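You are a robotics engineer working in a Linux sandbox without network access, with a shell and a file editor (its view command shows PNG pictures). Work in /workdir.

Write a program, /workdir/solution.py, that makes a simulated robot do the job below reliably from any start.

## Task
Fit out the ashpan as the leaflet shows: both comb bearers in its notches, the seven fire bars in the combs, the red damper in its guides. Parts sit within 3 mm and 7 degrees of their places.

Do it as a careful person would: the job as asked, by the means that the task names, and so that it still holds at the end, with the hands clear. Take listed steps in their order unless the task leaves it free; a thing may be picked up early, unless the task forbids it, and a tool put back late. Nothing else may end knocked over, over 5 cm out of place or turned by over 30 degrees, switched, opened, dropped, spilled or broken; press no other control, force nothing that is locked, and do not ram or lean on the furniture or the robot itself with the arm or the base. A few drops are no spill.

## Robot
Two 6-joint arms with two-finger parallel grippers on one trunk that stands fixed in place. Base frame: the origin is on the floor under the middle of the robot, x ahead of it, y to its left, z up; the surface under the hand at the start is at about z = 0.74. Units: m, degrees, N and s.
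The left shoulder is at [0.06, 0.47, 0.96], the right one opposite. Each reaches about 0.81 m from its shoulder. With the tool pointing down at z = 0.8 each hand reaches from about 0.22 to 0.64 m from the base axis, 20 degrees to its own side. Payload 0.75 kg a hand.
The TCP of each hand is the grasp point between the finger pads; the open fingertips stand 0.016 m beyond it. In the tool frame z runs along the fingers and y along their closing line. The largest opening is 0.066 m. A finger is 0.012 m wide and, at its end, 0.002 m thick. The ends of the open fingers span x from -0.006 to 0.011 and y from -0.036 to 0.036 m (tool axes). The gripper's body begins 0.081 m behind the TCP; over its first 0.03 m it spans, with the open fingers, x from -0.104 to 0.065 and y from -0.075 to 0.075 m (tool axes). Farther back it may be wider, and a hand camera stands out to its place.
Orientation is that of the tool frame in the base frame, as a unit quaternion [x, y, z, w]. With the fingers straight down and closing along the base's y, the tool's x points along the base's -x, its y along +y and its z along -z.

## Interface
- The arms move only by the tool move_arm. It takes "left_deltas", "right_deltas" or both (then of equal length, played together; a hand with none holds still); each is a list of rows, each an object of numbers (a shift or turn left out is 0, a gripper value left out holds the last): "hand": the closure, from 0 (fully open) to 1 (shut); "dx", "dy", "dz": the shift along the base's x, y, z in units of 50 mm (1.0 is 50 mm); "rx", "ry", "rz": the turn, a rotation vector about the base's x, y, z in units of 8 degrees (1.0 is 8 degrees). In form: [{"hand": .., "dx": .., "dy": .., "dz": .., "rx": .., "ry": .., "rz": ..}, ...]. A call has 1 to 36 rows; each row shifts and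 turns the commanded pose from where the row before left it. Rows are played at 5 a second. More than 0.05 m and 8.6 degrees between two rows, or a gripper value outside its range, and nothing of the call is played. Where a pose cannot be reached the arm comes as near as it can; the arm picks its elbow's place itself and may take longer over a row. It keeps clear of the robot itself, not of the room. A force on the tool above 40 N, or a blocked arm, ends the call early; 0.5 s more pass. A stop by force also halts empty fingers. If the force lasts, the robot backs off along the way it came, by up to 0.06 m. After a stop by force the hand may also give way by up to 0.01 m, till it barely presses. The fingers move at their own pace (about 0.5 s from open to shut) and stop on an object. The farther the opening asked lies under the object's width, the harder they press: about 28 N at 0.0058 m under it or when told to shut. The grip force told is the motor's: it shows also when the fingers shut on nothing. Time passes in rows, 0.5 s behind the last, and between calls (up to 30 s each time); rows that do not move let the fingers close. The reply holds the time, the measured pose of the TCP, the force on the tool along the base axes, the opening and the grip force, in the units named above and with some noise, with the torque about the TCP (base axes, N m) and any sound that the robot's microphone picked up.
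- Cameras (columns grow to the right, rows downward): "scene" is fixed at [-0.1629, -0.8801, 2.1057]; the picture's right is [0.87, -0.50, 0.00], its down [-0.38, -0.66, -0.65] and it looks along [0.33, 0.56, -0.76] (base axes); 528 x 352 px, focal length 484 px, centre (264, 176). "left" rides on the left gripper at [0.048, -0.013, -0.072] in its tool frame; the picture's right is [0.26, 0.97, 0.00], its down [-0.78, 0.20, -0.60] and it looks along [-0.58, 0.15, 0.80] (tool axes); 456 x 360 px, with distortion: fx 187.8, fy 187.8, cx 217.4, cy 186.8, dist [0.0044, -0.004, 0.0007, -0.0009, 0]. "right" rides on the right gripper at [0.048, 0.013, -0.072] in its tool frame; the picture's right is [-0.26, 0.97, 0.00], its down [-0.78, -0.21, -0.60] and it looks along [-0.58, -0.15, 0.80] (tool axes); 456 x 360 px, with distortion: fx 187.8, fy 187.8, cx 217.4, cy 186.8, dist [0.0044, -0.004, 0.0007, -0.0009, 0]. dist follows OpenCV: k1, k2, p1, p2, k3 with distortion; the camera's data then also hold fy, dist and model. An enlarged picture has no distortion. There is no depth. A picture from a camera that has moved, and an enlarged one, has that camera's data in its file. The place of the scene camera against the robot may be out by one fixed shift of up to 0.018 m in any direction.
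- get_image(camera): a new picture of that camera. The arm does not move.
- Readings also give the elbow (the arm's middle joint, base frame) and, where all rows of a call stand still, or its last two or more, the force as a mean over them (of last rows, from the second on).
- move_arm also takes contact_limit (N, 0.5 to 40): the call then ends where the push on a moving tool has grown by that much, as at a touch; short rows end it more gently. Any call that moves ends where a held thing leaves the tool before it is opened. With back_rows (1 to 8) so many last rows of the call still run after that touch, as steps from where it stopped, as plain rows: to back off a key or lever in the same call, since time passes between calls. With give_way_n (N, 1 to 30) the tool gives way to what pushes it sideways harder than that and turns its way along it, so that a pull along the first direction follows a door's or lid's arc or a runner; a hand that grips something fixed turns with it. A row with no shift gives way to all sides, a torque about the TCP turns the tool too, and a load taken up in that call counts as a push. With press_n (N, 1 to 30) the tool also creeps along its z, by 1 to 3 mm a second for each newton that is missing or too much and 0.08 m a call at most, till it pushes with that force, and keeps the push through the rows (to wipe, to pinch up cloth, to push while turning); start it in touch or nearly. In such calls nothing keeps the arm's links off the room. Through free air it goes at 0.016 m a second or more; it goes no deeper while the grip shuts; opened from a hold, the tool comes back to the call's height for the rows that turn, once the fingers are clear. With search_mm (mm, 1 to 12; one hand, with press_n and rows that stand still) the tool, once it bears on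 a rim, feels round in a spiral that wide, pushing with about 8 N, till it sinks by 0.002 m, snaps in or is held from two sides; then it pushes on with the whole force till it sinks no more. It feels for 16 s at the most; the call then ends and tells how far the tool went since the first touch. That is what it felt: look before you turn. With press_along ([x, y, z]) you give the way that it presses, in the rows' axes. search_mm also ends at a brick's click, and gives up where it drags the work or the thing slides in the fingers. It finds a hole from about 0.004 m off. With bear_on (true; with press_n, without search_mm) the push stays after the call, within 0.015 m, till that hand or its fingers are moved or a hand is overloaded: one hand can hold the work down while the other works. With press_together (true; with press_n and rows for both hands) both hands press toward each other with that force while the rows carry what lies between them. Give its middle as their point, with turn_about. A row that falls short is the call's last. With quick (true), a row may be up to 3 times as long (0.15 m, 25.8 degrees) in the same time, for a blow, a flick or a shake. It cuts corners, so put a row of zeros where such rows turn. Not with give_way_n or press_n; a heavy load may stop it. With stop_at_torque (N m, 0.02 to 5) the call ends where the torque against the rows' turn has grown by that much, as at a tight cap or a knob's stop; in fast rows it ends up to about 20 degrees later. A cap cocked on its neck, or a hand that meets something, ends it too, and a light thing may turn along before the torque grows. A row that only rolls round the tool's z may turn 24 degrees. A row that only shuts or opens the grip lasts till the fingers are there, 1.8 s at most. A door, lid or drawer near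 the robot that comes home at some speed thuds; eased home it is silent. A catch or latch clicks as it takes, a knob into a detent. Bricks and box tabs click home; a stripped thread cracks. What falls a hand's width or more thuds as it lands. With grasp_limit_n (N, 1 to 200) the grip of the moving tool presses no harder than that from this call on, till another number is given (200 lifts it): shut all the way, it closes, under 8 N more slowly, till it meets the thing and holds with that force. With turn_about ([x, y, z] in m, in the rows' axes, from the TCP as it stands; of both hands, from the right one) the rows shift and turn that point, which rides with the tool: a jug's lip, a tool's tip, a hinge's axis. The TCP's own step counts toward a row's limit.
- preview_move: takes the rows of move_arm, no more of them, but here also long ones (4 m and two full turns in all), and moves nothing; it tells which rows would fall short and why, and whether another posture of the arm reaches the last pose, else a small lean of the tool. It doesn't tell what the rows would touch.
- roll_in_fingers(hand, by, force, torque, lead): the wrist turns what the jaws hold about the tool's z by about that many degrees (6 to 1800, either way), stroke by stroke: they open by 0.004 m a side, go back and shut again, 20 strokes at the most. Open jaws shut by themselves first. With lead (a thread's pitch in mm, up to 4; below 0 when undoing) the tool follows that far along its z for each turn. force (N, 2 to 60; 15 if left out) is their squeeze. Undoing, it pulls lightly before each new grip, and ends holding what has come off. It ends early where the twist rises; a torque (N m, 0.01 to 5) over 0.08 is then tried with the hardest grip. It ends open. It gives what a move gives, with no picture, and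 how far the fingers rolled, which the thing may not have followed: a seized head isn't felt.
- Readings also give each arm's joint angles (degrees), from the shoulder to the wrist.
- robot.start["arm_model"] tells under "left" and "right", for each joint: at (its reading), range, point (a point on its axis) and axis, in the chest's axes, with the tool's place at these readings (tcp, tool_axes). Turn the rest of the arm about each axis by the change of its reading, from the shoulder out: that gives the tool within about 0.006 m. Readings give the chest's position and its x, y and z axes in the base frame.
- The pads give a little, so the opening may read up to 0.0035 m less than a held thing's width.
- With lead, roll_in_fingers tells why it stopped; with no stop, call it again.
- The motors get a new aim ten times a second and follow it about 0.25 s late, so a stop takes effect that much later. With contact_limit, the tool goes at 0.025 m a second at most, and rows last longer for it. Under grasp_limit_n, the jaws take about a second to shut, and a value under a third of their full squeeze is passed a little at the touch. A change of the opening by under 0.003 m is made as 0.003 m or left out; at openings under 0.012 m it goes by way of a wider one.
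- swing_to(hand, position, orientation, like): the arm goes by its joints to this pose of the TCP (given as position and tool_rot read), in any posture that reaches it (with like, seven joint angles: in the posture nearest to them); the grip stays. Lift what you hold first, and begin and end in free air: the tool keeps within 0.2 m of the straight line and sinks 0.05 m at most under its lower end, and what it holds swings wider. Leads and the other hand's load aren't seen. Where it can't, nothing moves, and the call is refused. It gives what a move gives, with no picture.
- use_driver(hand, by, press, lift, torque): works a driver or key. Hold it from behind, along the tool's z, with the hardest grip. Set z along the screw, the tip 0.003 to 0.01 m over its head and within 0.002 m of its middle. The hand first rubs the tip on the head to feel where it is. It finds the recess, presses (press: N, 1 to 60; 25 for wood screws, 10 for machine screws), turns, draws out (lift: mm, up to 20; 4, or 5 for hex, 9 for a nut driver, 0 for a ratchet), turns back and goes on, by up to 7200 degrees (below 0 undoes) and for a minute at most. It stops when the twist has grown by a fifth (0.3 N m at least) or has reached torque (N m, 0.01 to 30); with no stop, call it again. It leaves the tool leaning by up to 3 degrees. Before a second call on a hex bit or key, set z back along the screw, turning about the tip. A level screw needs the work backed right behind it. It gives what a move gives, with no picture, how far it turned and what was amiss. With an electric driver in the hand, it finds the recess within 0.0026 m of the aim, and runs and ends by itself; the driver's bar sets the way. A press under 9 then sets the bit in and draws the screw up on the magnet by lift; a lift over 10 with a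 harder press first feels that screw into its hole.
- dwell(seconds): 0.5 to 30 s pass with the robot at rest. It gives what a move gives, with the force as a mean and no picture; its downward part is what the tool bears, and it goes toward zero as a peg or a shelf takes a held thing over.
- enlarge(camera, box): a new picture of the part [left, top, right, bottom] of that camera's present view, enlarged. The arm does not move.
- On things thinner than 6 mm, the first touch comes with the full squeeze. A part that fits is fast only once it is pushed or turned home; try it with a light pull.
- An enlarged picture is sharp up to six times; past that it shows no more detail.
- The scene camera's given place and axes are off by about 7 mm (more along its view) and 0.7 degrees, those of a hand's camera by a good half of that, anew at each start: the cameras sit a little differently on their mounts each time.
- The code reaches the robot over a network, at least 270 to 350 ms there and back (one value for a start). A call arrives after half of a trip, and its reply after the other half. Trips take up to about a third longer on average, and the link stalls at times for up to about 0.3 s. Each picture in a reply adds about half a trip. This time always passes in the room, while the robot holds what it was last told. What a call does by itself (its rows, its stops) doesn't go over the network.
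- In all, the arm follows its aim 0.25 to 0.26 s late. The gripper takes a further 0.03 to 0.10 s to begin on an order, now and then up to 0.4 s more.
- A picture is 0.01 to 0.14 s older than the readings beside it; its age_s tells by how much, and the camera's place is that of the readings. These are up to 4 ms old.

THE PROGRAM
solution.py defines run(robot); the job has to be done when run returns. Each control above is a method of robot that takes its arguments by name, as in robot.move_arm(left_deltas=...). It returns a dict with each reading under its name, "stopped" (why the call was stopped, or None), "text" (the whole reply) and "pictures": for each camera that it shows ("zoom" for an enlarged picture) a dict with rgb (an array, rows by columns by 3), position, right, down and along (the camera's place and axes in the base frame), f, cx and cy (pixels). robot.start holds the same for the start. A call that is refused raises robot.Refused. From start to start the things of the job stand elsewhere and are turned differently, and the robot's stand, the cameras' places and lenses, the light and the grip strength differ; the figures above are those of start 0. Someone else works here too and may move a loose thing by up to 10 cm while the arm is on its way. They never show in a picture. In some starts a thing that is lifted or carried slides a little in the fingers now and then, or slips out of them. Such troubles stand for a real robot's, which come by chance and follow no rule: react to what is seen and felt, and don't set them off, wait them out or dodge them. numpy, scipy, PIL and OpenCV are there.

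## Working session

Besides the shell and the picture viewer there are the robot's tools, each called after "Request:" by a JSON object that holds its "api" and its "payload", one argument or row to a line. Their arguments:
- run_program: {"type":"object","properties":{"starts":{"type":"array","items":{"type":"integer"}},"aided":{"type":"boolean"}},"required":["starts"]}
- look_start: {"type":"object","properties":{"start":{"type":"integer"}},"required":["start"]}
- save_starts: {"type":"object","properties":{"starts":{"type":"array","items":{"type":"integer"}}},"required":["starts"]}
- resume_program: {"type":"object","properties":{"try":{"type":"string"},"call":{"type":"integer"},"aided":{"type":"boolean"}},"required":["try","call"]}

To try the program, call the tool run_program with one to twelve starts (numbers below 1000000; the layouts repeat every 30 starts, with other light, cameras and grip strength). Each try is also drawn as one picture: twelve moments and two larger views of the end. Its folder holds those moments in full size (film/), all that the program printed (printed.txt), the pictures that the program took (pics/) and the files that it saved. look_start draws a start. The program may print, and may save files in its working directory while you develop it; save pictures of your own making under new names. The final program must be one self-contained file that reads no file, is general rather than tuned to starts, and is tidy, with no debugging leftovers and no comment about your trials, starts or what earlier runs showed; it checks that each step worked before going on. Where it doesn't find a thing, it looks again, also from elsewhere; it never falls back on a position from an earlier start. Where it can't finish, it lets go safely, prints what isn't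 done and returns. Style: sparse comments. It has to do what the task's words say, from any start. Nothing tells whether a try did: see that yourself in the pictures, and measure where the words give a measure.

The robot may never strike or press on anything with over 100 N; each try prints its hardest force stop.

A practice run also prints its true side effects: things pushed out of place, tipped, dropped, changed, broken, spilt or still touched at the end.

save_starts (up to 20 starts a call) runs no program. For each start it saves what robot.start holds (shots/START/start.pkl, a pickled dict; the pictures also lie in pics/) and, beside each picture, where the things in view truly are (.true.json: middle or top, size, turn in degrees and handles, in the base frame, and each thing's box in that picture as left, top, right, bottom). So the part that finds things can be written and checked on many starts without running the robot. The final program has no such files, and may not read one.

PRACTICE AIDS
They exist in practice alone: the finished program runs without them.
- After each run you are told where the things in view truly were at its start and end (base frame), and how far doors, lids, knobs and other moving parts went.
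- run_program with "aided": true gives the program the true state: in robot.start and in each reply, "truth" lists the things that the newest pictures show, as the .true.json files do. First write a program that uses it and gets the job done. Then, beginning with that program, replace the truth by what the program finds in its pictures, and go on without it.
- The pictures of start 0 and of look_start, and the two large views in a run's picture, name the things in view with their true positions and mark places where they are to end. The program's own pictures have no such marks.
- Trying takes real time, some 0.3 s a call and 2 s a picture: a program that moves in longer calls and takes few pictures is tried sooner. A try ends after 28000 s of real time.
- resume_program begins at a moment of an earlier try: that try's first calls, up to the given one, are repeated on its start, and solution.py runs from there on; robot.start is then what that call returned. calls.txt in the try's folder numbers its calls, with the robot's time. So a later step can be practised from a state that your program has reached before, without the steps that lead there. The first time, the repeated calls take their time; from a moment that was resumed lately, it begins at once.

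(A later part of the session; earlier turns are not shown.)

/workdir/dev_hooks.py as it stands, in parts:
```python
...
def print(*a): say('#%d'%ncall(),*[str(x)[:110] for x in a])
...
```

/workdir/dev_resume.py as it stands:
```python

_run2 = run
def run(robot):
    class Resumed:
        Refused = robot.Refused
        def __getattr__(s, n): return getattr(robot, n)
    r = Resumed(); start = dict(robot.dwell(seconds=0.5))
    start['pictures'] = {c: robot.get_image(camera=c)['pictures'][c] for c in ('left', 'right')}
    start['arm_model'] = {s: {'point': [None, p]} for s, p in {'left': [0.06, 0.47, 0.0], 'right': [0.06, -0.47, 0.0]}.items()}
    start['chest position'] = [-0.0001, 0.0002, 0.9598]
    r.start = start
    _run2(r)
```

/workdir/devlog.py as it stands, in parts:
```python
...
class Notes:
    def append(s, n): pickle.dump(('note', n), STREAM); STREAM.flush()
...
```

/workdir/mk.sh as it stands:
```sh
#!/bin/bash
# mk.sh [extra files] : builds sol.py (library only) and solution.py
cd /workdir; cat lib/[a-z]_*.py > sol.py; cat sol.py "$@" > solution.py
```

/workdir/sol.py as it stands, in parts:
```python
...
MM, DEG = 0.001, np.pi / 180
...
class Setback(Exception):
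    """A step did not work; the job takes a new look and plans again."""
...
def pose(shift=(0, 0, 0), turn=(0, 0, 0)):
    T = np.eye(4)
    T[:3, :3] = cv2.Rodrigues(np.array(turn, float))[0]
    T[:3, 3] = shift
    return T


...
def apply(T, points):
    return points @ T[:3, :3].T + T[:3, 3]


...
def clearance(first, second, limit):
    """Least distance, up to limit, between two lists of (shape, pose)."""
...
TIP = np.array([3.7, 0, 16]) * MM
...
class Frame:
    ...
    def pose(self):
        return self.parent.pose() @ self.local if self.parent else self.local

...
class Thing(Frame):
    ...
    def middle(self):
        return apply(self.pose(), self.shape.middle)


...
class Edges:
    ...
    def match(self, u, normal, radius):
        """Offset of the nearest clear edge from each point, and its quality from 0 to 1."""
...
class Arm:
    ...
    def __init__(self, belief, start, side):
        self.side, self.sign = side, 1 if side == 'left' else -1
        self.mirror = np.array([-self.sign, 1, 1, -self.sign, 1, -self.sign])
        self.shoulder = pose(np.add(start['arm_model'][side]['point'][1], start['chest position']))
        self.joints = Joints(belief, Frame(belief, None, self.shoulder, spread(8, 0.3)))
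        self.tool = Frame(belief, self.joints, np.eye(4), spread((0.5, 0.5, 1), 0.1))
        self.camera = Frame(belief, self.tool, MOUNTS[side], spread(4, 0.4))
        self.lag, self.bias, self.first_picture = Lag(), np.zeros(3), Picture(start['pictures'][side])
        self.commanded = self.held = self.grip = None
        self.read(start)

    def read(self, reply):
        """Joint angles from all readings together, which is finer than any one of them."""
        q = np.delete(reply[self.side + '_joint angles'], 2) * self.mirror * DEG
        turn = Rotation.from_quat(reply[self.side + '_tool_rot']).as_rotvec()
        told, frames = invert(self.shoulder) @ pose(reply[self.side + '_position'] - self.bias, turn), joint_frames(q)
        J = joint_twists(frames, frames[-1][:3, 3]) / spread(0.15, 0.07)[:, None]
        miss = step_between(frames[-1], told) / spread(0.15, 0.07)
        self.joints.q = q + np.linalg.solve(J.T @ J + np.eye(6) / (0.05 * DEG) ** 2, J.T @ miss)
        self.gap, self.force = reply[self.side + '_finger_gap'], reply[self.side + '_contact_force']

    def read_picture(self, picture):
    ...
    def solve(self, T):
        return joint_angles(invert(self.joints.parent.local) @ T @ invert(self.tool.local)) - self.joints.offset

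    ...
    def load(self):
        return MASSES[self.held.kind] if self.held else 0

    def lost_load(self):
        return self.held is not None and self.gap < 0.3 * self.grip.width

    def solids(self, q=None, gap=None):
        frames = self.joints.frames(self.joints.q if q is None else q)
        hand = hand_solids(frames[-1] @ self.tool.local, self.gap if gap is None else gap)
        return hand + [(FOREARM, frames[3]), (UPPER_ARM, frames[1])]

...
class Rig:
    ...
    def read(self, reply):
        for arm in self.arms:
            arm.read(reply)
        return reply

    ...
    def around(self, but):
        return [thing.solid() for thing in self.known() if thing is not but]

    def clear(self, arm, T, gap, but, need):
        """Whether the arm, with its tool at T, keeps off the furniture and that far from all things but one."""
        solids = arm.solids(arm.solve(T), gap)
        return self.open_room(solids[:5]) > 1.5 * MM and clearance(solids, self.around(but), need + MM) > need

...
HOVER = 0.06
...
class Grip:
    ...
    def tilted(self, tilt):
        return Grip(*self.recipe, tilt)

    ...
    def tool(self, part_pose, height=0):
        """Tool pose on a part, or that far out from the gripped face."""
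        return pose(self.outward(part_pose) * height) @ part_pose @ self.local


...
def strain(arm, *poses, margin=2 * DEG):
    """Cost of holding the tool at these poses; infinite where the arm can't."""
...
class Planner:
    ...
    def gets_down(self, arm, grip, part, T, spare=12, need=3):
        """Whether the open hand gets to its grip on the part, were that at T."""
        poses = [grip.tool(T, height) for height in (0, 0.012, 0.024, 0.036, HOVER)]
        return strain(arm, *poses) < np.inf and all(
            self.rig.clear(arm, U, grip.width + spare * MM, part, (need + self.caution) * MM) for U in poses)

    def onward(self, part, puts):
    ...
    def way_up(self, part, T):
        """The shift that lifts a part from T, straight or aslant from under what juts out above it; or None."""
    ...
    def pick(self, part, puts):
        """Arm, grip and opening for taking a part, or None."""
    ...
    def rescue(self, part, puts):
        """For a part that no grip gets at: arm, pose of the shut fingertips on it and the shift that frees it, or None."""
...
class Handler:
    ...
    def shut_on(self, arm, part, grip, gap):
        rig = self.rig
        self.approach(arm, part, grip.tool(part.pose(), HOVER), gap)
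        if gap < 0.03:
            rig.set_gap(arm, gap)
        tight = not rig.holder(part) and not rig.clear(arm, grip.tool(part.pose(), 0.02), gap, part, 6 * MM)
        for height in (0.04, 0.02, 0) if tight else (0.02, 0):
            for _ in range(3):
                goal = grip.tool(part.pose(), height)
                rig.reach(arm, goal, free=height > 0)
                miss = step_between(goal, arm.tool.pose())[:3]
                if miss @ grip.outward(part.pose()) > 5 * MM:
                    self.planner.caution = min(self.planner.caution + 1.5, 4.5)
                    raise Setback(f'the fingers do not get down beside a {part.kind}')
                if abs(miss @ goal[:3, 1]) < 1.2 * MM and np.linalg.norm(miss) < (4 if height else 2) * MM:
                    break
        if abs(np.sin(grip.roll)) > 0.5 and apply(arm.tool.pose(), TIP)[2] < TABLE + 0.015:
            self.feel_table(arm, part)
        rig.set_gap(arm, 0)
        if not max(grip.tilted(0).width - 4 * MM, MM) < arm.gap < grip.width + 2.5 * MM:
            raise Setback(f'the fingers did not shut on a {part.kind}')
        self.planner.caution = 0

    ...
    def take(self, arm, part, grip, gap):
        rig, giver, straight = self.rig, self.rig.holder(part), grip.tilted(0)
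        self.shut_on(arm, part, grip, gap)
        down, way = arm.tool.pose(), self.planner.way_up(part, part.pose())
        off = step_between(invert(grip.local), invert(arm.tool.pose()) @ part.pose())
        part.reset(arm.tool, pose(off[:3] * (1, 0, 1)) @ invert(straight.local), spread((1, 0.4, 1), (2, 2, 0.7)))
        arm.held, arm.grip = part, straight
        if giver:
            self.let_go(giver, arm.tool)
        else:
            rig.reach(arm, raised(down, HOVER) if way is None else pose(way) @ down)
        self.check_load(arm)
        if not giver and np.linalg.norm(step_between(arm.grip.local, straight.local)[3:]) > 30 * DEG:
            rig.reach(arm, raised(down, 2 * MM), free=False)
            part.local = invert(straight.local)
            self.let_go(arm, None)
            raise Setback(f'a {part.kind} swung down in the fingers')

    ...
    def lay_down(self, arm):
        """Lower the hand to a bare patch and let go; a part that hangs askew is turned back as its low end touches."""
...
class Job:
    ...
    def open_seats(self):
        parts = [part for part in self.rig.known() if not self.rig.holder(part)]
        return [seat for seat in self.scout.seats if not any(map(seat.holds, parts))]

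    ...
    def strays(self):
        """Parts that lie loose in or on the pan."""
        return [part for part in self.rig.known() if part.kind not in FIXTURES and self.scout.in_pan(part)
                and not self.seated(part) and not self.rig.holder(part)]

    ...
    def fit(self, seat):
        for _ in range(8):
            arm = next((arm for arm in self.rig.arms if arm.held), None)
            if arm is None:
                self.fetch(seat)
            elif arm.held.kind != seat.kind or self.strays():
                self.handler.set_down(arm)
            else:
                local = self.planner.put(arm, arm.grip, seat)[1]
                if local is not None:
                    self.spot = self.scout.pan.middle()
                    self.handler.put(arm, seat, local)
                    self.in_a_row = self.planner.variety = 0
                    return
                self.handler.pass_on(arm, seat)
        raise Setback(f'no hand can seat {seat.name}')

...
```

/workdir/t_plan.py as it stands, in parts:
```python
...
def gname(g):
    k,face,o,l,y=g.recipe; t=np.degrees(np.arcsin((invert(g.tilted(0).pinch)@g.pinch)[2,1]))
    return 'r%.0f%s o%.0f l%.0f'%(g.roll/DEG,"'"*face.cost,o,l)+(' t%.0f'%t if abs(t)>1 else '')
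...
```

View /workdir/v/a.png

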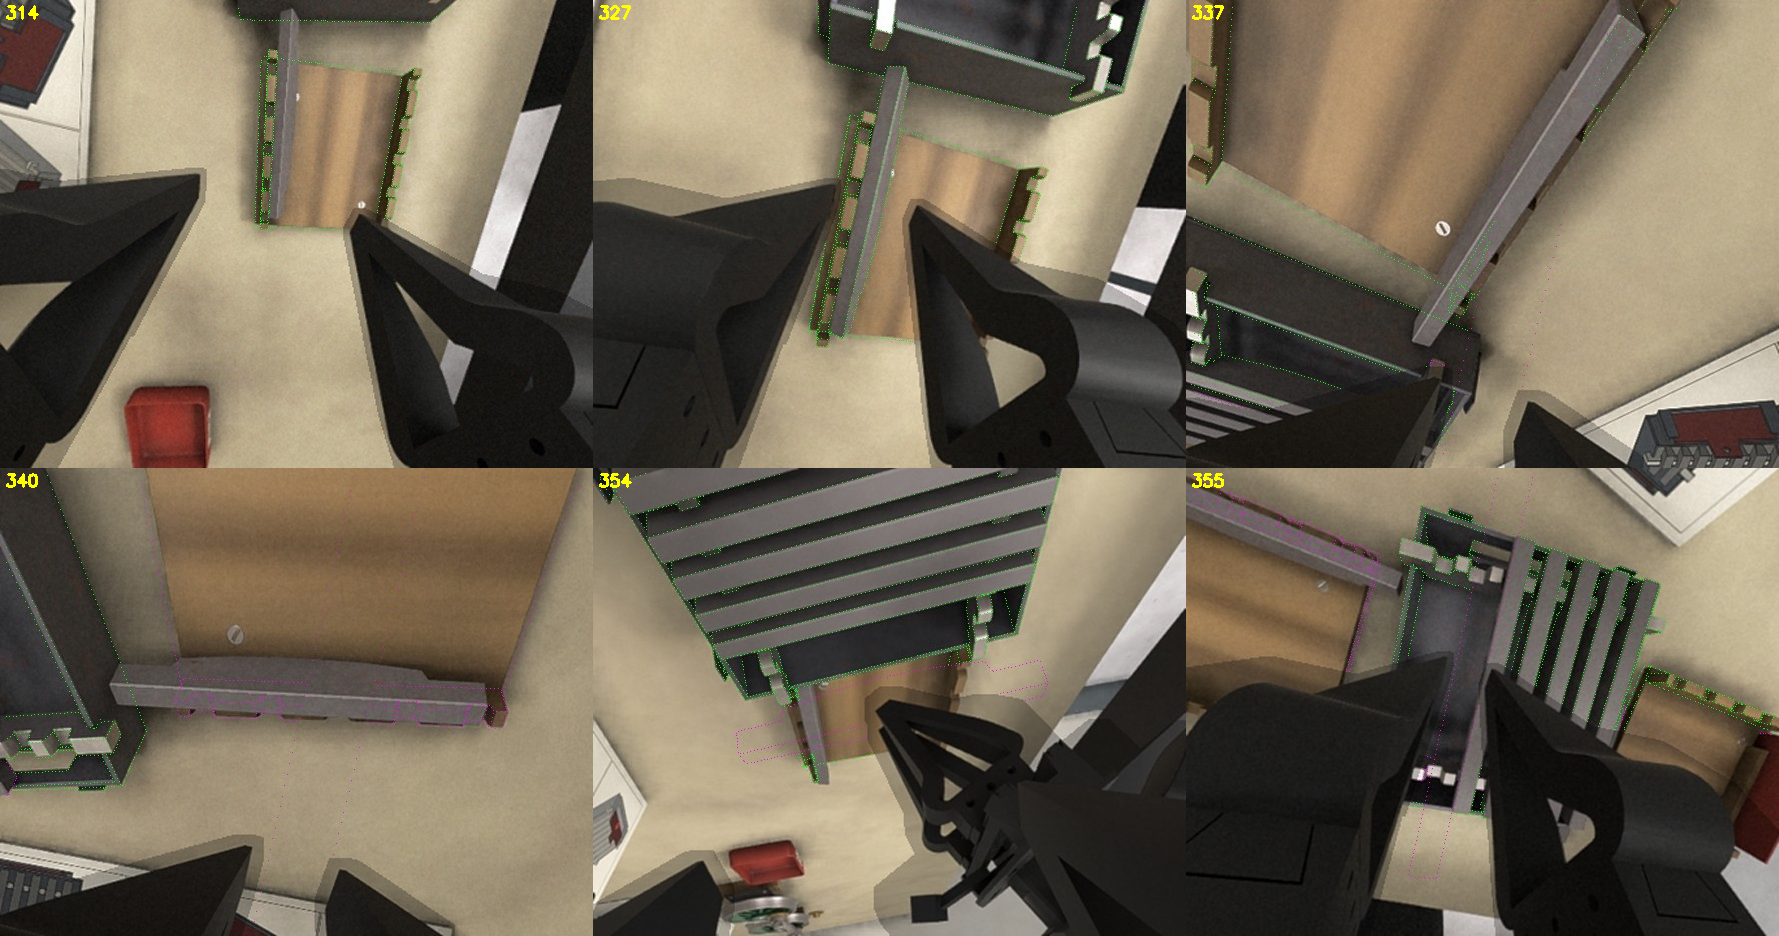

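```bash
cd /workdir && python3 - <<'E'
import pickle,numpy as np,glob,re
log,N=pickle.load(open('runs/034_start431155/log.pkl','rb'))
print(log[332][2]['text'][:700]); del log,N
for f in sorted(glob.glob('runs/0[23]*_start*/verbose.txt')):
    cur=None
    for l in open(f):
        m=re.match(r'TAKE #\d+ (\w{3})\d+ \w+ (.* t-?\d+) gap',l)
        if l.startswith('TAKE'): cur=m and (m.group(1),m.group(2)); g=None
        m=re.match(r' *#\d+ gap . 0.0 -> ([\d.]+)',l)
        if m and cur: g=m.group(1)
        if cur and g and ('held ' in l or '!!' in l): print(f.split('/')[1],*cur,'gap',g,re.sub(' +',' ',l.strip())[:55]); cur=None
E
cat /tmp/state.out
```

```text
time: 599.3
left_position: [0.4588, 0.1826, 0.7834]
left_tool_rot: [0.692, -0.68, 0.132, 0.2]
left_contact_force: [-0.4, 0.4, 1.6]
left_torque: [-0.01, 0.05, 0.02]
left_finger_gap: 0.0194
left_grasp_force: 0.0
left_joint angles: [25.2, 38.7, 0.0, 92.3, 37.3, 48.3, 90.9]
left_elbow: [0.272, 0.3702, 1.1569]
right_position: [0.4007, -0.4088, 1.0119]
right_tool_rot: [-0.09, 0.995, 0.005, 0.043]
right_contact_force: [0.4, 0.1, 0.4]
right_torque: [0.01, 0.02, 0.03]
right_finger_gap: 0.066
right_grasp_force: 0.0
right_joint angles: [10.1, -4.9, 0.0, 105.0, 0.1, 75.0, -0.3]
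right_elbow: [0.0927, -0.4641, 1.264]
left joints allow a turn about the tool's z of: [260.0, -80.0]
chest position: [-0.0003, 
021_start14 bea r0 o-21 l15 t11 gap 7.8 held [-1.51 0.12 0.05 0.27 0.01 0.01] doubt [0.17 0.16 
021_start21 bea r0 o-10 l15 t22 gap 7.7 held [-1.08 0.09 0.07 -0.3 0.21 0.33] doubt [0.16 0.15 
022_start121 bar r0 o0 l28 t-22 gap 11.3 held [-1.64 -0.05 -0.12 2.13 -2.62 -0.16] doubt [1.08 0
022_start125 bea r0 o-10 l15 t-11 gap 7.8 held [-0.93 0.09 0.52 0.59 -0.05 0.13] doubt [0.17 0.15
022_start132 bea r0 o10 l0 t-11 gap 7.8 !! #108 Looking again: a move was stopped: stopped in r
022_start132 bar r0 o0 l0 t22 gap 11.3 held [-1.75 -0.59 -0.66 -0.24 -0.69 0.62] doubt [1.47 0
023_start61 bea r0 o-10 l28 t-11 gap 7.8 held [ 0.91 -0.06 1.1 0.25 -0.19 0.27] doubt [0.18 0.18
023_start64 bea r0 o-10 l15 t-11 gap 7.7 held [ 1.15 0.04 1.43 0.39 -0.26 0.25] doubt [0.16 0.15
023_start65 bea r0 o-10 l15 t-11 gap 7.8 held [-0.62 0.09 0.62 0.19 -0.45 0.07] doubt [0.16 0.15
023_start66 bar r0 o0 l28 t-11 gap 11.2 held [ 0.64 0.46 0.94 1.54 1.68 -0.01] doubt [1.18 0.17
023_start69 bea r0 o0 l28 t11 gap 7.8 held [ 0.18 0.13 -0.11 0.22 -0.1 0.03] doubt [0.17 0.15
024_start77 bea r0 o-10 l15 t-11 gap 7.6 held [ 0.42 0.08 0.81 0.15 -0.7 0.13] doubt [0.16 0.15 
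024_start80 bea r0 o-10 l15 t-11 gap 7.9 held [ 0.39 0.03 0.15 0.4 -0.23 0.06] doubt [0.17 0.16 
024_start91 bea r0 o-10 l28 t-11 gap 7.8 held [ 0.4 0.1 0.67 0.73 -0.09 0.05] doubt [0.16 0.15 0
025_start421 bar r0 o0 l28 t-32 gap 11.3 held [-0.07 -0.32 -0.87 0.08 0.72 -0.06] doubt [1.32 0.
025_start82 bar r0 o0 l15 t-11 gap 11.4 held [-0.76 0.07 -1.75 -0.87 -4.19 -0.21] doubt [1.56 0
025_start84 bea r0 o-21 l15 t22 gap 7.8 held [-0.78 0.11 -1.27 0.72 -0.11 -0.05] doubt [0.16 0.
025_start88 bar r0 o0 l28 t11 gap 11.5 held [ 1.47 -0.52 2.25 -0.6 0.35 0.38] doubt [1.08 0.18
025_start88 bar r0 o0 l15 t-11 gap 11.5 held [ 1.1 0.58 0.55 -0.12 0.41 -0.3 ] doubt [1.3 0.17 
027_start511 bar r0 o0 l28 t-22 gap 9.9 held [ 0.1 0.33 1.25 -0.03 0.51 0.41] doubt [1.56 0.17 
027_start513 bar r0 o0 l28 t-11 gap 11.6 held [-0.16 0.03 -1.04 1.17 0.38 0.12] doubt [1.08 0.16
027_start513 dam r0 o0 l15 t11 gap 3.2 held [ 0.59 -0.22 -0.72 0.14 1.59 -0.1 ] doubt [0.37 0.
027_start519 bea r0 o0 l28 t22 gap 7.8 held [ 1.16 0.08 0.65 -0.8 -0.24 0.64] doubt [0.17 0.15
027_start525 bar r0 o0 l-15 t11 gap 10.7 held [-0.97 0.24 4.39 -0.92 -1.5 0.41] doubt [1.5 0.18 
028_start223775 bea r0 o-10 l15 t-11 gap 7.8 held [ 0.28 0.05 0.82 0.35 -0.29 0.27] doubt [0.16 0.15
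028_start58221 bea r0 o-10 l15 t22 gap 7.8 held [ 0.17 0.08 0.91 0.24 -0.15 0.17] doubt [0.16 0.15
028_start706094 bea r0 o-21 l15 t11 gap 7.8 held [-0.51 0.09 0.32 0.49 -0.12 0.31] doubt [0.16 0.15
028_start916653 bea r0 o0 l15 t-11 gap 7.8 held [ 0.59 -0.03 1.26 0.66 0.58 -0.07] doubt [0.16 0.1
028_start916653 bar r0 o0 l28 t-11 gap 11.1 held [-0.66 -0.03 1.44 0.77 -0.36 -0.14] doubt [1.32 0.
031_start642334 bea r0 o-10 l15 t-11 gap 7.8 held [-0.1 -0.06 -0.32 0.57 0.18 0.06] doubt [0.16 0.15
031_start857237 bea r0 o-10 l15 t-11 gap 7.8 held [-0.03 0.05 0.21 0.38 -0.27 0.23] doubt [0.16 0.15
032_start551063 bar r0 o0 l0 t-11 gap 11.5 held [ 0.14 0.88 2.3 0.52 1.83 -0.44] doubt [1.49 0.17 
032_start58524 bea r0 o-21 l15 t22 gap 7.8 held [-1.41 0.1 0.26 0.33 -0.13 -0.25] doubt [0.16 0.15
032_start670970 bea r0 o0 l0 t-11 gap 7.7 held [-0.71 -0.02 0.95 1.12 -0.48 0.39] doubt [0.17 0.1
032_start792808 bea r0 o-10 l15 t-11 gap 7.7 held [-0.09 0.05 1. 0.09 -0.1 -0.08] doubt [0.16 0.15 0
032_start792808 bea r0 o-21 l15 t11 gap 8.0 held [-1.29 0.09 0.48 0.08 0.3 0.26] doubt [0.16 0.15 0
032_start792808 bar r0 o0 l15 t11 gap 11.5 held [ 0.83 0.36 0.59 -2.07 -0.18 -0.5 ] doubt [1.17 0.
032_start792808 bar r0 o0 l15 t-11 gap 11.5 held [ 0.05 1.18 3.73 -0.02 2.35 -0.48] doubt [1.38 0.1
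032_start936682 bar r0 o0 l15 t-11 gap 11.2 held [ 1.21 0.13 -1.74 0.3 -2.09 0.12] doubt [1.24 0.17
033_start145 bar r0 o0 l15 t-11 gap 11.2 held [ 1.54 -0.16 -2.36 1.94 -1.4 0.37] doubt [1.23 0.1
033_start145 bar r0 o0 l28 t22 gap 11.2 held [-0.07 0.4 -0.32 -0.86 -1.57 -0.18] doubt [1.34 0.
033_start274 bea r0 o-10 l15 t-11 gap 7.7 held [-0.46 0.08 0.37 0.39 -0.03 0.12] doubt [0.17 0.15
033_start487737 bea r0' o-10 l28 t-22 gap 7.8 held [ 0.05 0.05 2.03 0.06 -0.07 -0.12] doubt [0.16 0.1
034_start431155 bar r0 o0 l28 t-32 gap 18.4 !! #332 Looking again: stopped in row 5 (left hand): th
```

```bash
cd /workdir && python3 - <<'E'
import pickle,numpy as np,glob,gc
# grip force while the last order to that hand was "shut"
low=[]
for f in sorted(glob.glob('runs/03[234]_start*/log.pkl'))[-16:]:
    log,N=pickle.load(open(f,'rb')); del N
    shut={'left':False,'right':False}; m=99
    for i,(n,k,r) in enumerate(log):
        if not isinstance(r,dict): continue
        for s in shut:
            for row in k.get(s+'_deltas',[]):
                if 'hand' in row: shut[s]=row['hand']>0.99
            if shut[s] and s+'_grasp_force' in r:
                F=r[s+'_grasp_force']
                if F<12: low.append((f.split('/')[1],i,n,s,F,r[s+'_finger_gap']))
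                else: m=min(m,F)
    print(f.split('/')[1],m,end='; '); del log; gc.collect()
print(); print(len(low)); 
for l in [l for l in low if '431155' not in l[0]][:30]: print(l)
E
```

```text
032_start856106 24.4; 032_start936682 32.3; 033_start138 15.0; 033_start145 23.7; 033_start163 23.4; 033_start274 17.4; 033_start487737 16.3; 033_start600018 15.1; 033_start600025 18.9; 033_start957359 24.2; 034_start268375 22.0; 034_start345678 18.2; 034_start431155 19.0; 034_start600025 18.9; 034_start722215 23.6; 034_start871208 27.2; 
91
```

```bash
cd /workdir && cp -r lib old034_lib && python3 - <<'E'
def sub(p,old,new):
    s=open(p).read(); assert s.count(old)==1,(p,old); open(p,'w').write(s.replace(old,new))
sub('lib/c_arm.py',"""        self.gap, self.force = reply[self.side + '_finger_gap'], reply[self.side + '_contact_force']
""","""        self.gap, self.force, self.squeeze = (reply[self.side + name]
                                              for name in ('_finger_gap', '_contact_force', '_grasp_force'))
""")
sub('lib/c_arm.py',"return self.held is not None and self.gap < 0.3 * self.grip.width","return self.held is not None and (self.gap < 0.3 * self.grip.width or self.squeeze < 5)")
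sub('lib/c_arm.py',"""        self.commanded = self.held = self.grip = None
""","""        self.commanded = self.held = self.grip = None
        self.mishaps = 0
""")
sub('lib/j_job.py',"""        if not max(grip.tilted(0).width - 4 * MM, MM) < arm.gap < grip.width + 2.5 * MM:
""","""        width = grip.tilted(0).width
        if not max(width - 4 * MM, MM) < arm.gap < width + 2.5 * MM:
""")
sub('lib/j_job.py',"        arm.held, arm.grip = part, straight\n","        arm.held, arm.grip, arm.mishaps = part, straight, 0\n")
sub('lib/j_job.py',"""        rig = self.rig
        if arm.lost_load():
""","""        rig = self.rig
        arm.mishaps += 1
        if arm.lost_load():
""")
sub('lib/j_job.py',"""            elif arm.held.kind != seat.kind or self.strays():
""","""            elif arm.mishaps > 2:
                self.handler.lay_down(arm)
                self.spot = arm.tool.pose()[:3, 3]
                raise Setback('a part was laid down to be taken anew')
            elif arm.held.kind != seat.kind or self.strays():
""")
sub('lib/g_plan.py','''        """Whether the open hand gets to its grip on the part, were that at T."""
        poses = [grip.tool(T, height) for height in (0, 0.012, 0.024, 0.036, HOVER)]
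        return strain(arm, *poses) < np.inf and all(
            self.rig.clear(arm, U, grip.width + spare * MM, part, (need + self.caution) * MM) for U in poses)
''','''        """Whether the open hand gets to its grip on the part, were that at T, and shuts on nothing else."""
        poses, gap = [grip.tool(T, height) for height in (0, 0.012, 0.024, 0.036, HOVER)], grip.width + spare * MM
        return (strain(arm, *poses) < np.inf
                and all(self.rig.clear(arm, U, gap, part, (need + self.caution) * MM) for U in poses)
                and all(self.rig.clear(arm, poses[0], g, part, 0) for g in np.linspace(grip.tilted(0).width, gap, 4)[:3]))
''')
E
./mk.sh; awk 'length>124' sol.py; cat /tmp/state.out; cat > t_lean.py <<'E'
import sol as S, state, numpy as np, sys, time
from sol import *
from t_plan import gname, make
np.set_printoptions(precision=1,suppress=True,linewidth=200)
job=state.load('034_start431155',324,S); rig=job.rig; pl=job.planner
part=rig.things[11]; print(part.middle()/MM, pl.way_up(part,part.pose()))
puts=pl.puts(job.open_seats()[0])
t0=time.time(); p=pl.pick(part,puts); print(p and (p[0].side,gname(p[1]),p[2], apply(p[1].tool(part.pose()),TIP)/MM),time.time()-t0)
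if p:
    arm,grip,gap=p
    print([round(clearance(arm.solids(arm.solve(grip.tool(part.pose())),g),rig.around(part),.01)/MM,1) for g in np.linspace(.012,gap,7)])
t0=time.time(); r=pl.rescue(part,puts); print(r and (r[0].side,apply(r[1],TIP)/MM,r[2]/MM),time.time()-t0)
E
python3 t_lean.py
```

```text
#91 Looking again: a part has slipped from the fingers
#304 Looking again: a part has slipped from the fingers
saved 324
[448.7 176.5 760.4] [0.  0.  0.1]
None 1.2678613662719727
('left', array([-0.2, -5. , -7.3]), array([-56. ,   0.9,   0. ])) 5.141230821609497
```

```bash
cd /workdir && pkill -f state.py; (timeout 280 python3 t_plan.py "[25,18,8,1,4,7,10,14]" | cut -c1-330 > /tmp/p1.txt &  timeout 280 python3 t_plan.py "[27,21,2,5,9,12,16,20,23]" | cut -c1-330 > /tmp/p2.txt; wait); cat /tmp/p1.txt /tmp/p2.txt | sed 's/ | /|/g'; ./mk.sh dev_hooks.py devlog.py dev_resume.py
```

```text
25 22s r o-21 l28|r o0 l15|r o0 l15|l o15 l28|l o0 l28|l o0 l15|l o0 l15|l o0 l15|DRAG r at [  0.    -5.34 -13.25] by [-71.96   2.51   0.  ] 7s|r r82 o7 l0 => o28 l-40|r o-8 l28
18 15s PULL l o-48 l28 sw90 [-43.  12.  18.] 7s|r o0 l28|r o-32 l28|r o0 l28|l o0 l28|l o0 l28|l o0 l28|l o0 l28|r o0 l15 -table(0.31 -0.08)-> l o0 l28|DRAG l at [ 20.     4.08 -13.43] by [-23.94   1.67   0.  ] 1s|l r-82 o7 l0 => o-28 l40 -table(0.31 0.16)-> l o0 l40|r o0 l28
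8 13s PULL l o36 l15 sw0 [-43.   0.  -6.] 6s|r o-21 l28|r o32 l-15|l o0 l28|l o0 l28|l o0 l28|l o0 l28|l o0 l28|r o0 l15 -table(0.28 0.00)-> l o0 l-15|l o0 l-15|r o-8 l40
1 13s r o0 l15|r o-21 l28|l o0 l15|l o0 l15|l o0 l15|l o0 l15|l o0 l28 t-32|r o0 l15|r o0 l15|r o0 l15
4 10s r o0 l15|r o-10 l15 t-11|l o0 l15|l o0 l28|l o0 l28|l o0 l28|l o0 l28|r o0 l15|r o0 l28|r o0 l15
7 13s r o-32 l15|r o0 l15|l o0 l28|l o0 l15|l o0 l15|l o0 l15|l o0 l15|r o0 l15|r o0 l15|r o0 l28
10 15s r o0 l0|r o-21 l28 -table(0.49 0.00)-> l o0 l28|l o0 l15|l o0 l15|r o0 l15|r o0 l15|l o0 l15|l o0 l15|l o0 l15|r o0 l15
14 12s r o0 l15 -table(0.28 0.00)-> l o0 l28|r o-21 l15 t11|r o0 l15|r o0 l15|l o0 l28|l o0 l28|l o0 l15|l o0 l15|l o0 l15|r r0' o-36 l28 => o-8 l40
27 10s r o-21 l28|r o0 l15|r o0 l15|r o0 l15|l o0 l15 -table(0.28 0.04)-> r o0 l15|l o0 l15 -table(0.28 0.00)-> r o0 l15|l o0 l40|l o0 l28|l o0 l28|r o-8 l40
21 9s r o0 l15 t22|r o-21 l28|l o0 l15|l o0 l15|l o0 l15|l o0 l15|l o0 l15|r o0 l28|r o0 l15|r o0 l28
2 9s r o0 l15|r o-10 l15 t11 -table(0.35 -0.16)-> l r0' o-10 l40|l o0 l15|l o0 l15|l o0 l28|l o0 l28|l o0 l40 g7|r o0 l15|r o0 l15|r o0 l15
5 13s r o-21 l28|r o0 l-28|l o0 l15|l o0 l15|l o0 l15|l o0 l15|l o0 l15|r o0 l15|r o0 l15|r o0 l15
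9 11s r o-10 l15 t11|r o-21 l28|l o0 l15|l o0 l15|l o0 l15|l o0 l15|l o0 l15|r o0 l15|r o0 l15|r o0 l28
12 13s r o-21 l28|r o0 l15|l o0 l15|l o0 l15|l o0 l15|l o0 l15|l o0 l15|r o0 l15|r o0 l15|r o0 l15
16 12s r o10 l0 t-11|r o32 l-28|l o0 l15|l o0 l15|l o0 l15|l o0 l15|l o0 l15|r o0 l15|r o0 l15|r o0 l15
20 12s r o0 l15|r o-10 l15 t11 -table(0.28 -0.08)-> l o0 l15|l o0 l0|l o0 l15|l o0 l15|l o0 l15|l o0 l15|r o0 l15|r o0 l15|r o0 l15
23 11s r o0 l15|r o-21 l28|l o0 l15|l o0 l15|l o0 l15|l o0 l15|l o0 l28|r o0 l15|r o0 l15|r o0 l15
```

Request:
{"api": "resume_program", "payload": {
  "try": "034_start431155",
  "call": 304
}}

```text
start 431155: the program ran to its end; ended at 1303 s after 403 calls; force stops 0; side effects: none; picture: runs/035_start431155/film.png
truly, at the start (base frame, m): ashpan middle [0.412, -0.001, 0.765], turned 96.0 degrees; comb bearer middle [0.395, -0.207, 0.775], turned 0.0 degrees; comb bearer middle [0.395, -0.24, 0.775], turned 0.0 degrees; fire bar middle [0.436, 0.369, 0.754], turned 173.0 degrees; fire bar middle [0.395, 0.23, 0.764], turned 0.0 degrees; fire bar middle [0.395, 0.197, 0.764], turned 0.0 degrees; fire bar middle [0.395, 0.164, 0.764], turned 0.0 degrees; fire bar middle [0.395, 0.131, 0.764], turned 0.0 degrees; fire bar middle [0.373, -0.113, 0.744], turned 1.0 degrees; fire bar middle [0.395, -0.174, 0.764], turned 0.0 degrees; damper slide middle [0.395, -0.273, 0.782], turned 0.0 degrees; firegrate leaflet middle [0.706, 0.077, 0.873], turned -101.0 degrees
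truly, at the end (base frame, m): ashpan middle [0.412, -0.001, 0.765], turned 96.0 degrees; comb bearer middle [0.344, -0.009, 0.782], turned -84.0 degrees; comb bearer middle [0.474, 0.004, 0.782], turned -84.0 degrees; fire bar middle [0.402, 0.06, 0.788], turned 6.0 degrees; fire bar middle [0.407, 0.018, 0.788], turned -174.0 degrees; fire bar middle [0.409, -0.003, 0.788], turned -174.0 degrees; fire bar middle [0.411, -0.024, 0.788], turned -174.0 degrees; fire bar middle [0.413, -0.044, 0.788], turned 6.0 degrees; fire bar middle [0.406, 0.039, 0.788], turned -174.0 degrees; fire bar middle [0.416, -0.066, 0.788], turned -174.0 degrees; damper slide middle [0.501, 0.008, 0.778], turned -84.0 degrees; scrap tray middle [0.575, 0.57, 0.754], turned -90.0 degrees
DRAG #85 bar6 right [ 375. -114.  744.] [  82.    0. -179.] at [-20.   5. -13.] by [-72.   3.   0.]
#99 Looking again: a bar had to be slid clear
DRAG #159 bar11 left [449. 177. 761.] [-37.   1. -91.] at [-0. -5. -8.] by [-56.   1.   0.]
#169 Looking again: a bar had to be slid clear
DRAG #187 bar11 left [438. 176. 753.] [ 85.   0. -93.] at [-20.   4. -14.] by [ -1. 128.   0.]
#200 Looking again: a bar had to be slid clear
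DRAG #211 bar11 left [439. 242. 752.] [-80.  -0. 100.] at [ 20.  -4. -13.] by [-7. 56.  0.]
#227 Looking again: a bar had to be slid clear
#246 Looking again: a part has slipped from the fingers
DRAG #258 bar11 left [444. 277. 751.] [-87.   4.  53.] at [ 20.  -4. -14.] by [24. 32.  0.]
#271 Looking again: a bar had to be slid clear
#400 All parts are in their places.
```

```bash
cd /workdir && ./mk.sh && cp solution.py plain_036.py && python3 -c "import solution" && grep -n "print(\|open(\|#" solution.py | grep -v "# ---" | cut -c1-150; awk 'length>124' solution.py; wc -l solution.py; diff -r old032_lib lib | grep "^[<>]" | cut -c1-140
```

```text
875:# How things rest when level: roll about the long axis in degrees, and height of the lowest point over the table in mm.
1094:# A face to take a thing by: its roll about the long axis, where the pads bear (y, z), how much deeper the
1095:# fingertips go, the width, and the offsets from the middle.
1142:# Ways to come down on a part: cost, tilt, spare opening and the clearance needed (mm).
1194:    # Shifts (mm) and turns (degrees) to try for the pan.
1212:        margin = (-2 if grip is arm.grip else 2) * DEG  # a planned grip needs room for how it really turns out
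1350:        # A sliding pan turns about its middle as if its friction lay on a ring of 65 mm.
1397:                # Fingertips slip a little on a bar's smooth side, so they go further where there is room.
1433:# Views of the left part of the table, mirrored for the narrower right part: spot (x, y), distance, yaw and lean.
1582:                # Both ways round look much alike, so a pan that was moved is taken to face as before.
2007:                print('Looking again:', setback)
2022:                print(f'The {arm.side} hand stays where it is:', setback)
2024:        print('Not done: ' + ', '.join(left) if left else 'All parts are in their places.')
2032 solution.py
>         self.mishaps = 0
<         self.gap, self.force = reply[self.side + '_finger_gap'], reply[self.side + '_contact_force']
>         self.gap, self.force, self.squeeze = (reply[self.side + name]
>                                               for name in ('_finger_gap', '_contact_force', '_grasp_force'))
<         return self.held is not None and self.gap < 0.3 * self.grip.width
>         return self.held is not None and (self.gap < 0.3 * self.grip.width or self.squeeze < 5)
<         """Whether the open hand gets to its grip on the part, were that at T."""
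<         poses = [grip.tool(T, height) for height in (0, 0.012, 0.024, 0.036, HOVER)]
<         return strain(arm, *poses) < np.inf and all(
<             self.rig.clear(arm, U, grip.width + spare * MM, part, (need + self.caution) * MM) for U in poses)
>         """Whether the open hand gets to its grip on the part, were that at T, and shuts on nothing else."""
>         poses, gap = [grip.tool(T, height) for height in (0, 0.012, 0.024, 0.036, HOVER)], grip.width + spare * MM
>         return (strain(arm, *poses) < np.inf
>                 and all(self.rig.clear(arm, U, gap, part, (need + self.caution) * MM) for U in poses)
>                 and all(self.rig.clear(arm, poses[0], g, part, 0) for g in np.linspace(grip.tilted(0).width, gap, 4)[:3]))
>     def way_up(self, part, T):
>         """The shift that lifts a part from T, straight or aslant from under what juts out above it; or None."""
>         def room(way):
>             return min(self.rig.apart(part, pose(share * way) @ T, 2 * MM) for share in (0.15, 0.3, 0.45, 0.6, 0.8))
> 
>         ways = HOVER * np.vstack([(0, 0, 1), np.c_[np.cos(COMPASS) / 4, np.sin(COMPASS) / 4, np.ones(12)]])
>         rooms = np.array([room(way) - 2 * MM * way[:2].any() for way in ways])
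>         return ways[rooms.argmax()] if rooms.max() > -2 * MM else None
> 
<         if any(self.rig.apart(part, raised(part.pose(), height * MM), 0) < -2 * MM for height in (9, 18, 30)):
>         if self.way_up(part, part.pose()) is None:
<     def depot(self, arm, grip, part, puts=None):
>     def depot(self, arm, grip, part, puts=None, room=24):
<         level, options = pose(turn=(-grip.roll, 0, 0)), []
>         level, options = pose(turn=(-grip.roll, 0, 0)) @ pose(-part.shape.middle), []
<             if cost < np.inf and self.rig.on_table(part.shape, T) and self.rig.apart(part, T, 0.03) > 0.025:
>             if cost < np.inf and self.rig.on_table(part.shape, T) and self.rig.apart(part, T, 0.03) > room * MM:
<             if cost < np.inf and all(self.gets_down(*key, part, T, 12, 6) for key in ((arm, grip), (taker, second))):
>             if cost < np.inf and all(self.gets_down(*key, part, T, 12, room / 4) for key in ((arm, grip), (taker, second))):
<             if any(self.gets_down(*key, part, U) and onward(*key) for key in sorted(picks, key=picks.get)[:50]):
>             if (any(self.gets_down(*key, part, U) and onward(*key) for key in sorted(picks, key=picks.get)[:50])
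>                     and self.way_up(part, U) is not None):
>         if abs(np.sin(grip.roll)) > 0.5 and apply(arm.tool.pose(), TIP)[2] < TABLE + 0.015:
>             self.feel_table(arm, part)
<         if not max(grip.tilted(0).width - 4 * MM, MM) < arm.gap < grip.width + 2.5 * MM:
>         width = grip.tilted(0).width
>         if not max(width - 4 * MM, MM) < arm.gap < width + 2.5 * MM:
>     def feel_table(self, arm, part):
>         """A part on its side leaves little to grip, so the fingertips go on down till they touch the table."""
>         start = arm.tool.pose()
>         for depth in np.arange(1, 7) * 2.5 * MM:
>             if arm.force[2] > 5:
>                 break
>             self.rig.reach(arm, raised(start, -depth), pace=0.006, free=False)
>         part.local = raised(part.local, (arm.tool.pose() - start)[2, 3])
> 
>         down, way = arm.tool.pose(), self.planner.way_up(part, part.pose())
<         arm.held, arm.grip = part, straight
>         arm.held, arm.grip, arm.mishaps = part, straight, 0
<             rig.reach(arm, raised(arm.tool.pose(), HOVER))
>             rig.reach(arm, raised(down, HOVER) if way is None else pose(way) @ down)
<             rig.reach(arm, raised(arm.tool.pose(), 2 * MM - HOVER), free=False)
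>             rig.reach(arm, raised(down, 2 * MM), free=False)
<         rig, grip = self.rig, arm.grip.tilted(0)
<         T = self.planner.depot(arm, grip, arm.held)
<         if T is None:
<             raise Setback(f'there is no room to lay a {arm.held.kind} down')
>         rig, (kind, face, offset, held_lean, yaw) = self.rig, arm.grip.recipe
>         for lean, room in itertools.product((held_lean, 15), (24, 8)):
>             grip = Grip(kind, face, offset, lean, yaw)
>             T = self.planner.depot(arm, grip, arm.held, room=room)
>             if T is not None:
>                 break
>         else:
>             raise Setback(f'there is no room to lay a {kind} down')
>         arm.mishaps += 1
>             elif arm.mishaps > 2:
>                 self.handler.lay_down(arm)
>                 self.spot = arm.tool.pose()[:3, 3]
>                 raise Setback('a part was laid down to be taken anew')
```

View /workdir/runs/035_start431155/film.png

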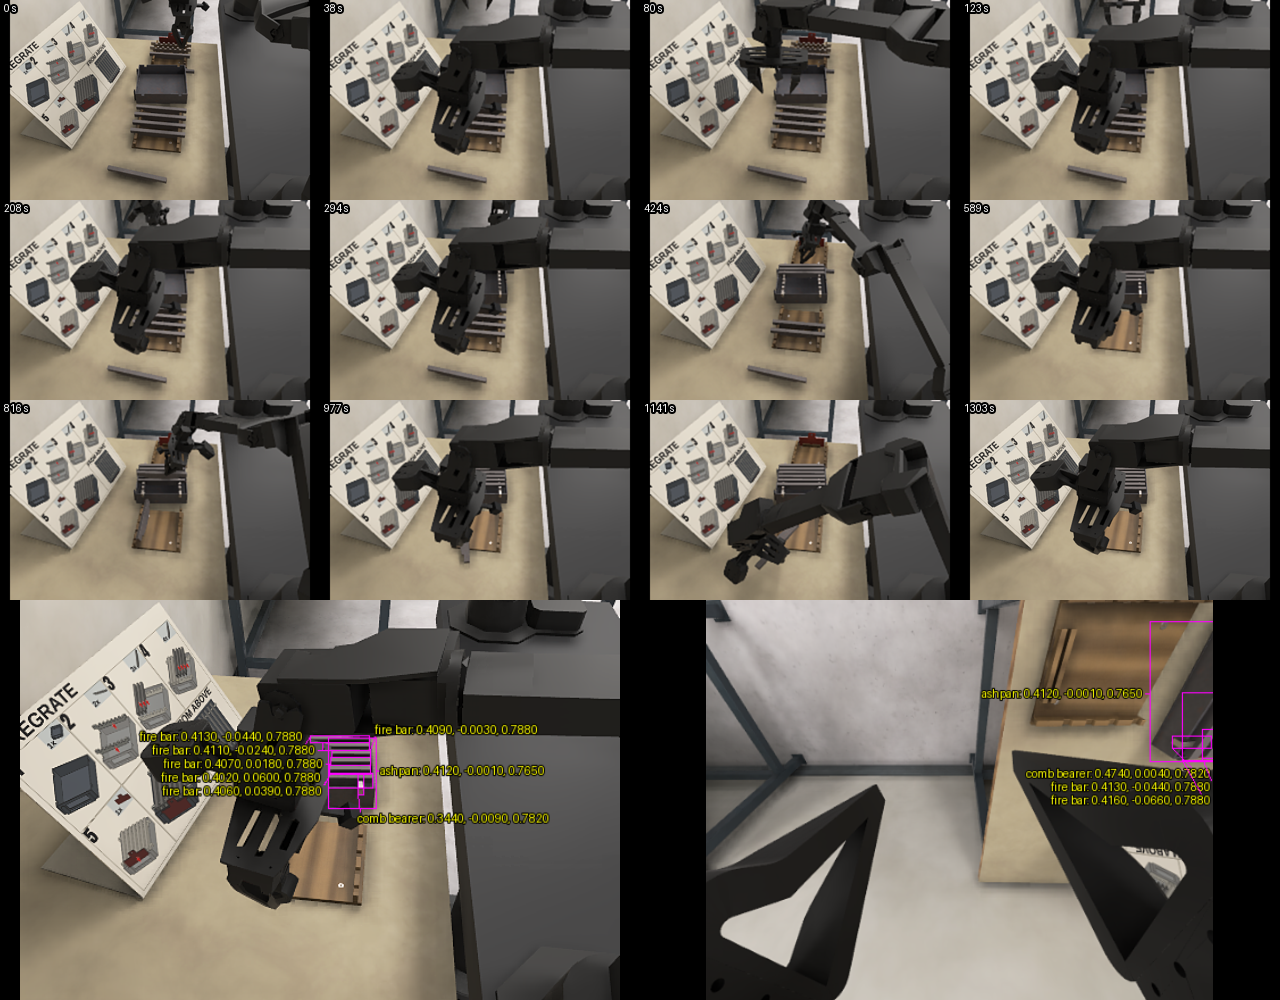

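```bash
cd /workdir && python3 - <<'E'
import random,glob,re
used={int(re.findall(r'start(\d+)',d)[0]) for d in glob.glob('runs/*_start*')}
r=random.SystemRandom(); out=[]
while len(out)<14:
    s=r.randrange(1000,1000000)
    if s not in used and s%30 not in [o%30 for o in out]: out.append(s)
print(out,[s%30 for s in out])
E
```

```text
[621864, 879721, 515331, 639650, 388943, 856606, 467267, 979330, 233052, 825156, 786327, 156182, 716388, 177963] [24, 1, 21, 20, 23, 16, 17, 10, 12, 6, 27, 2, 18, 3]
```

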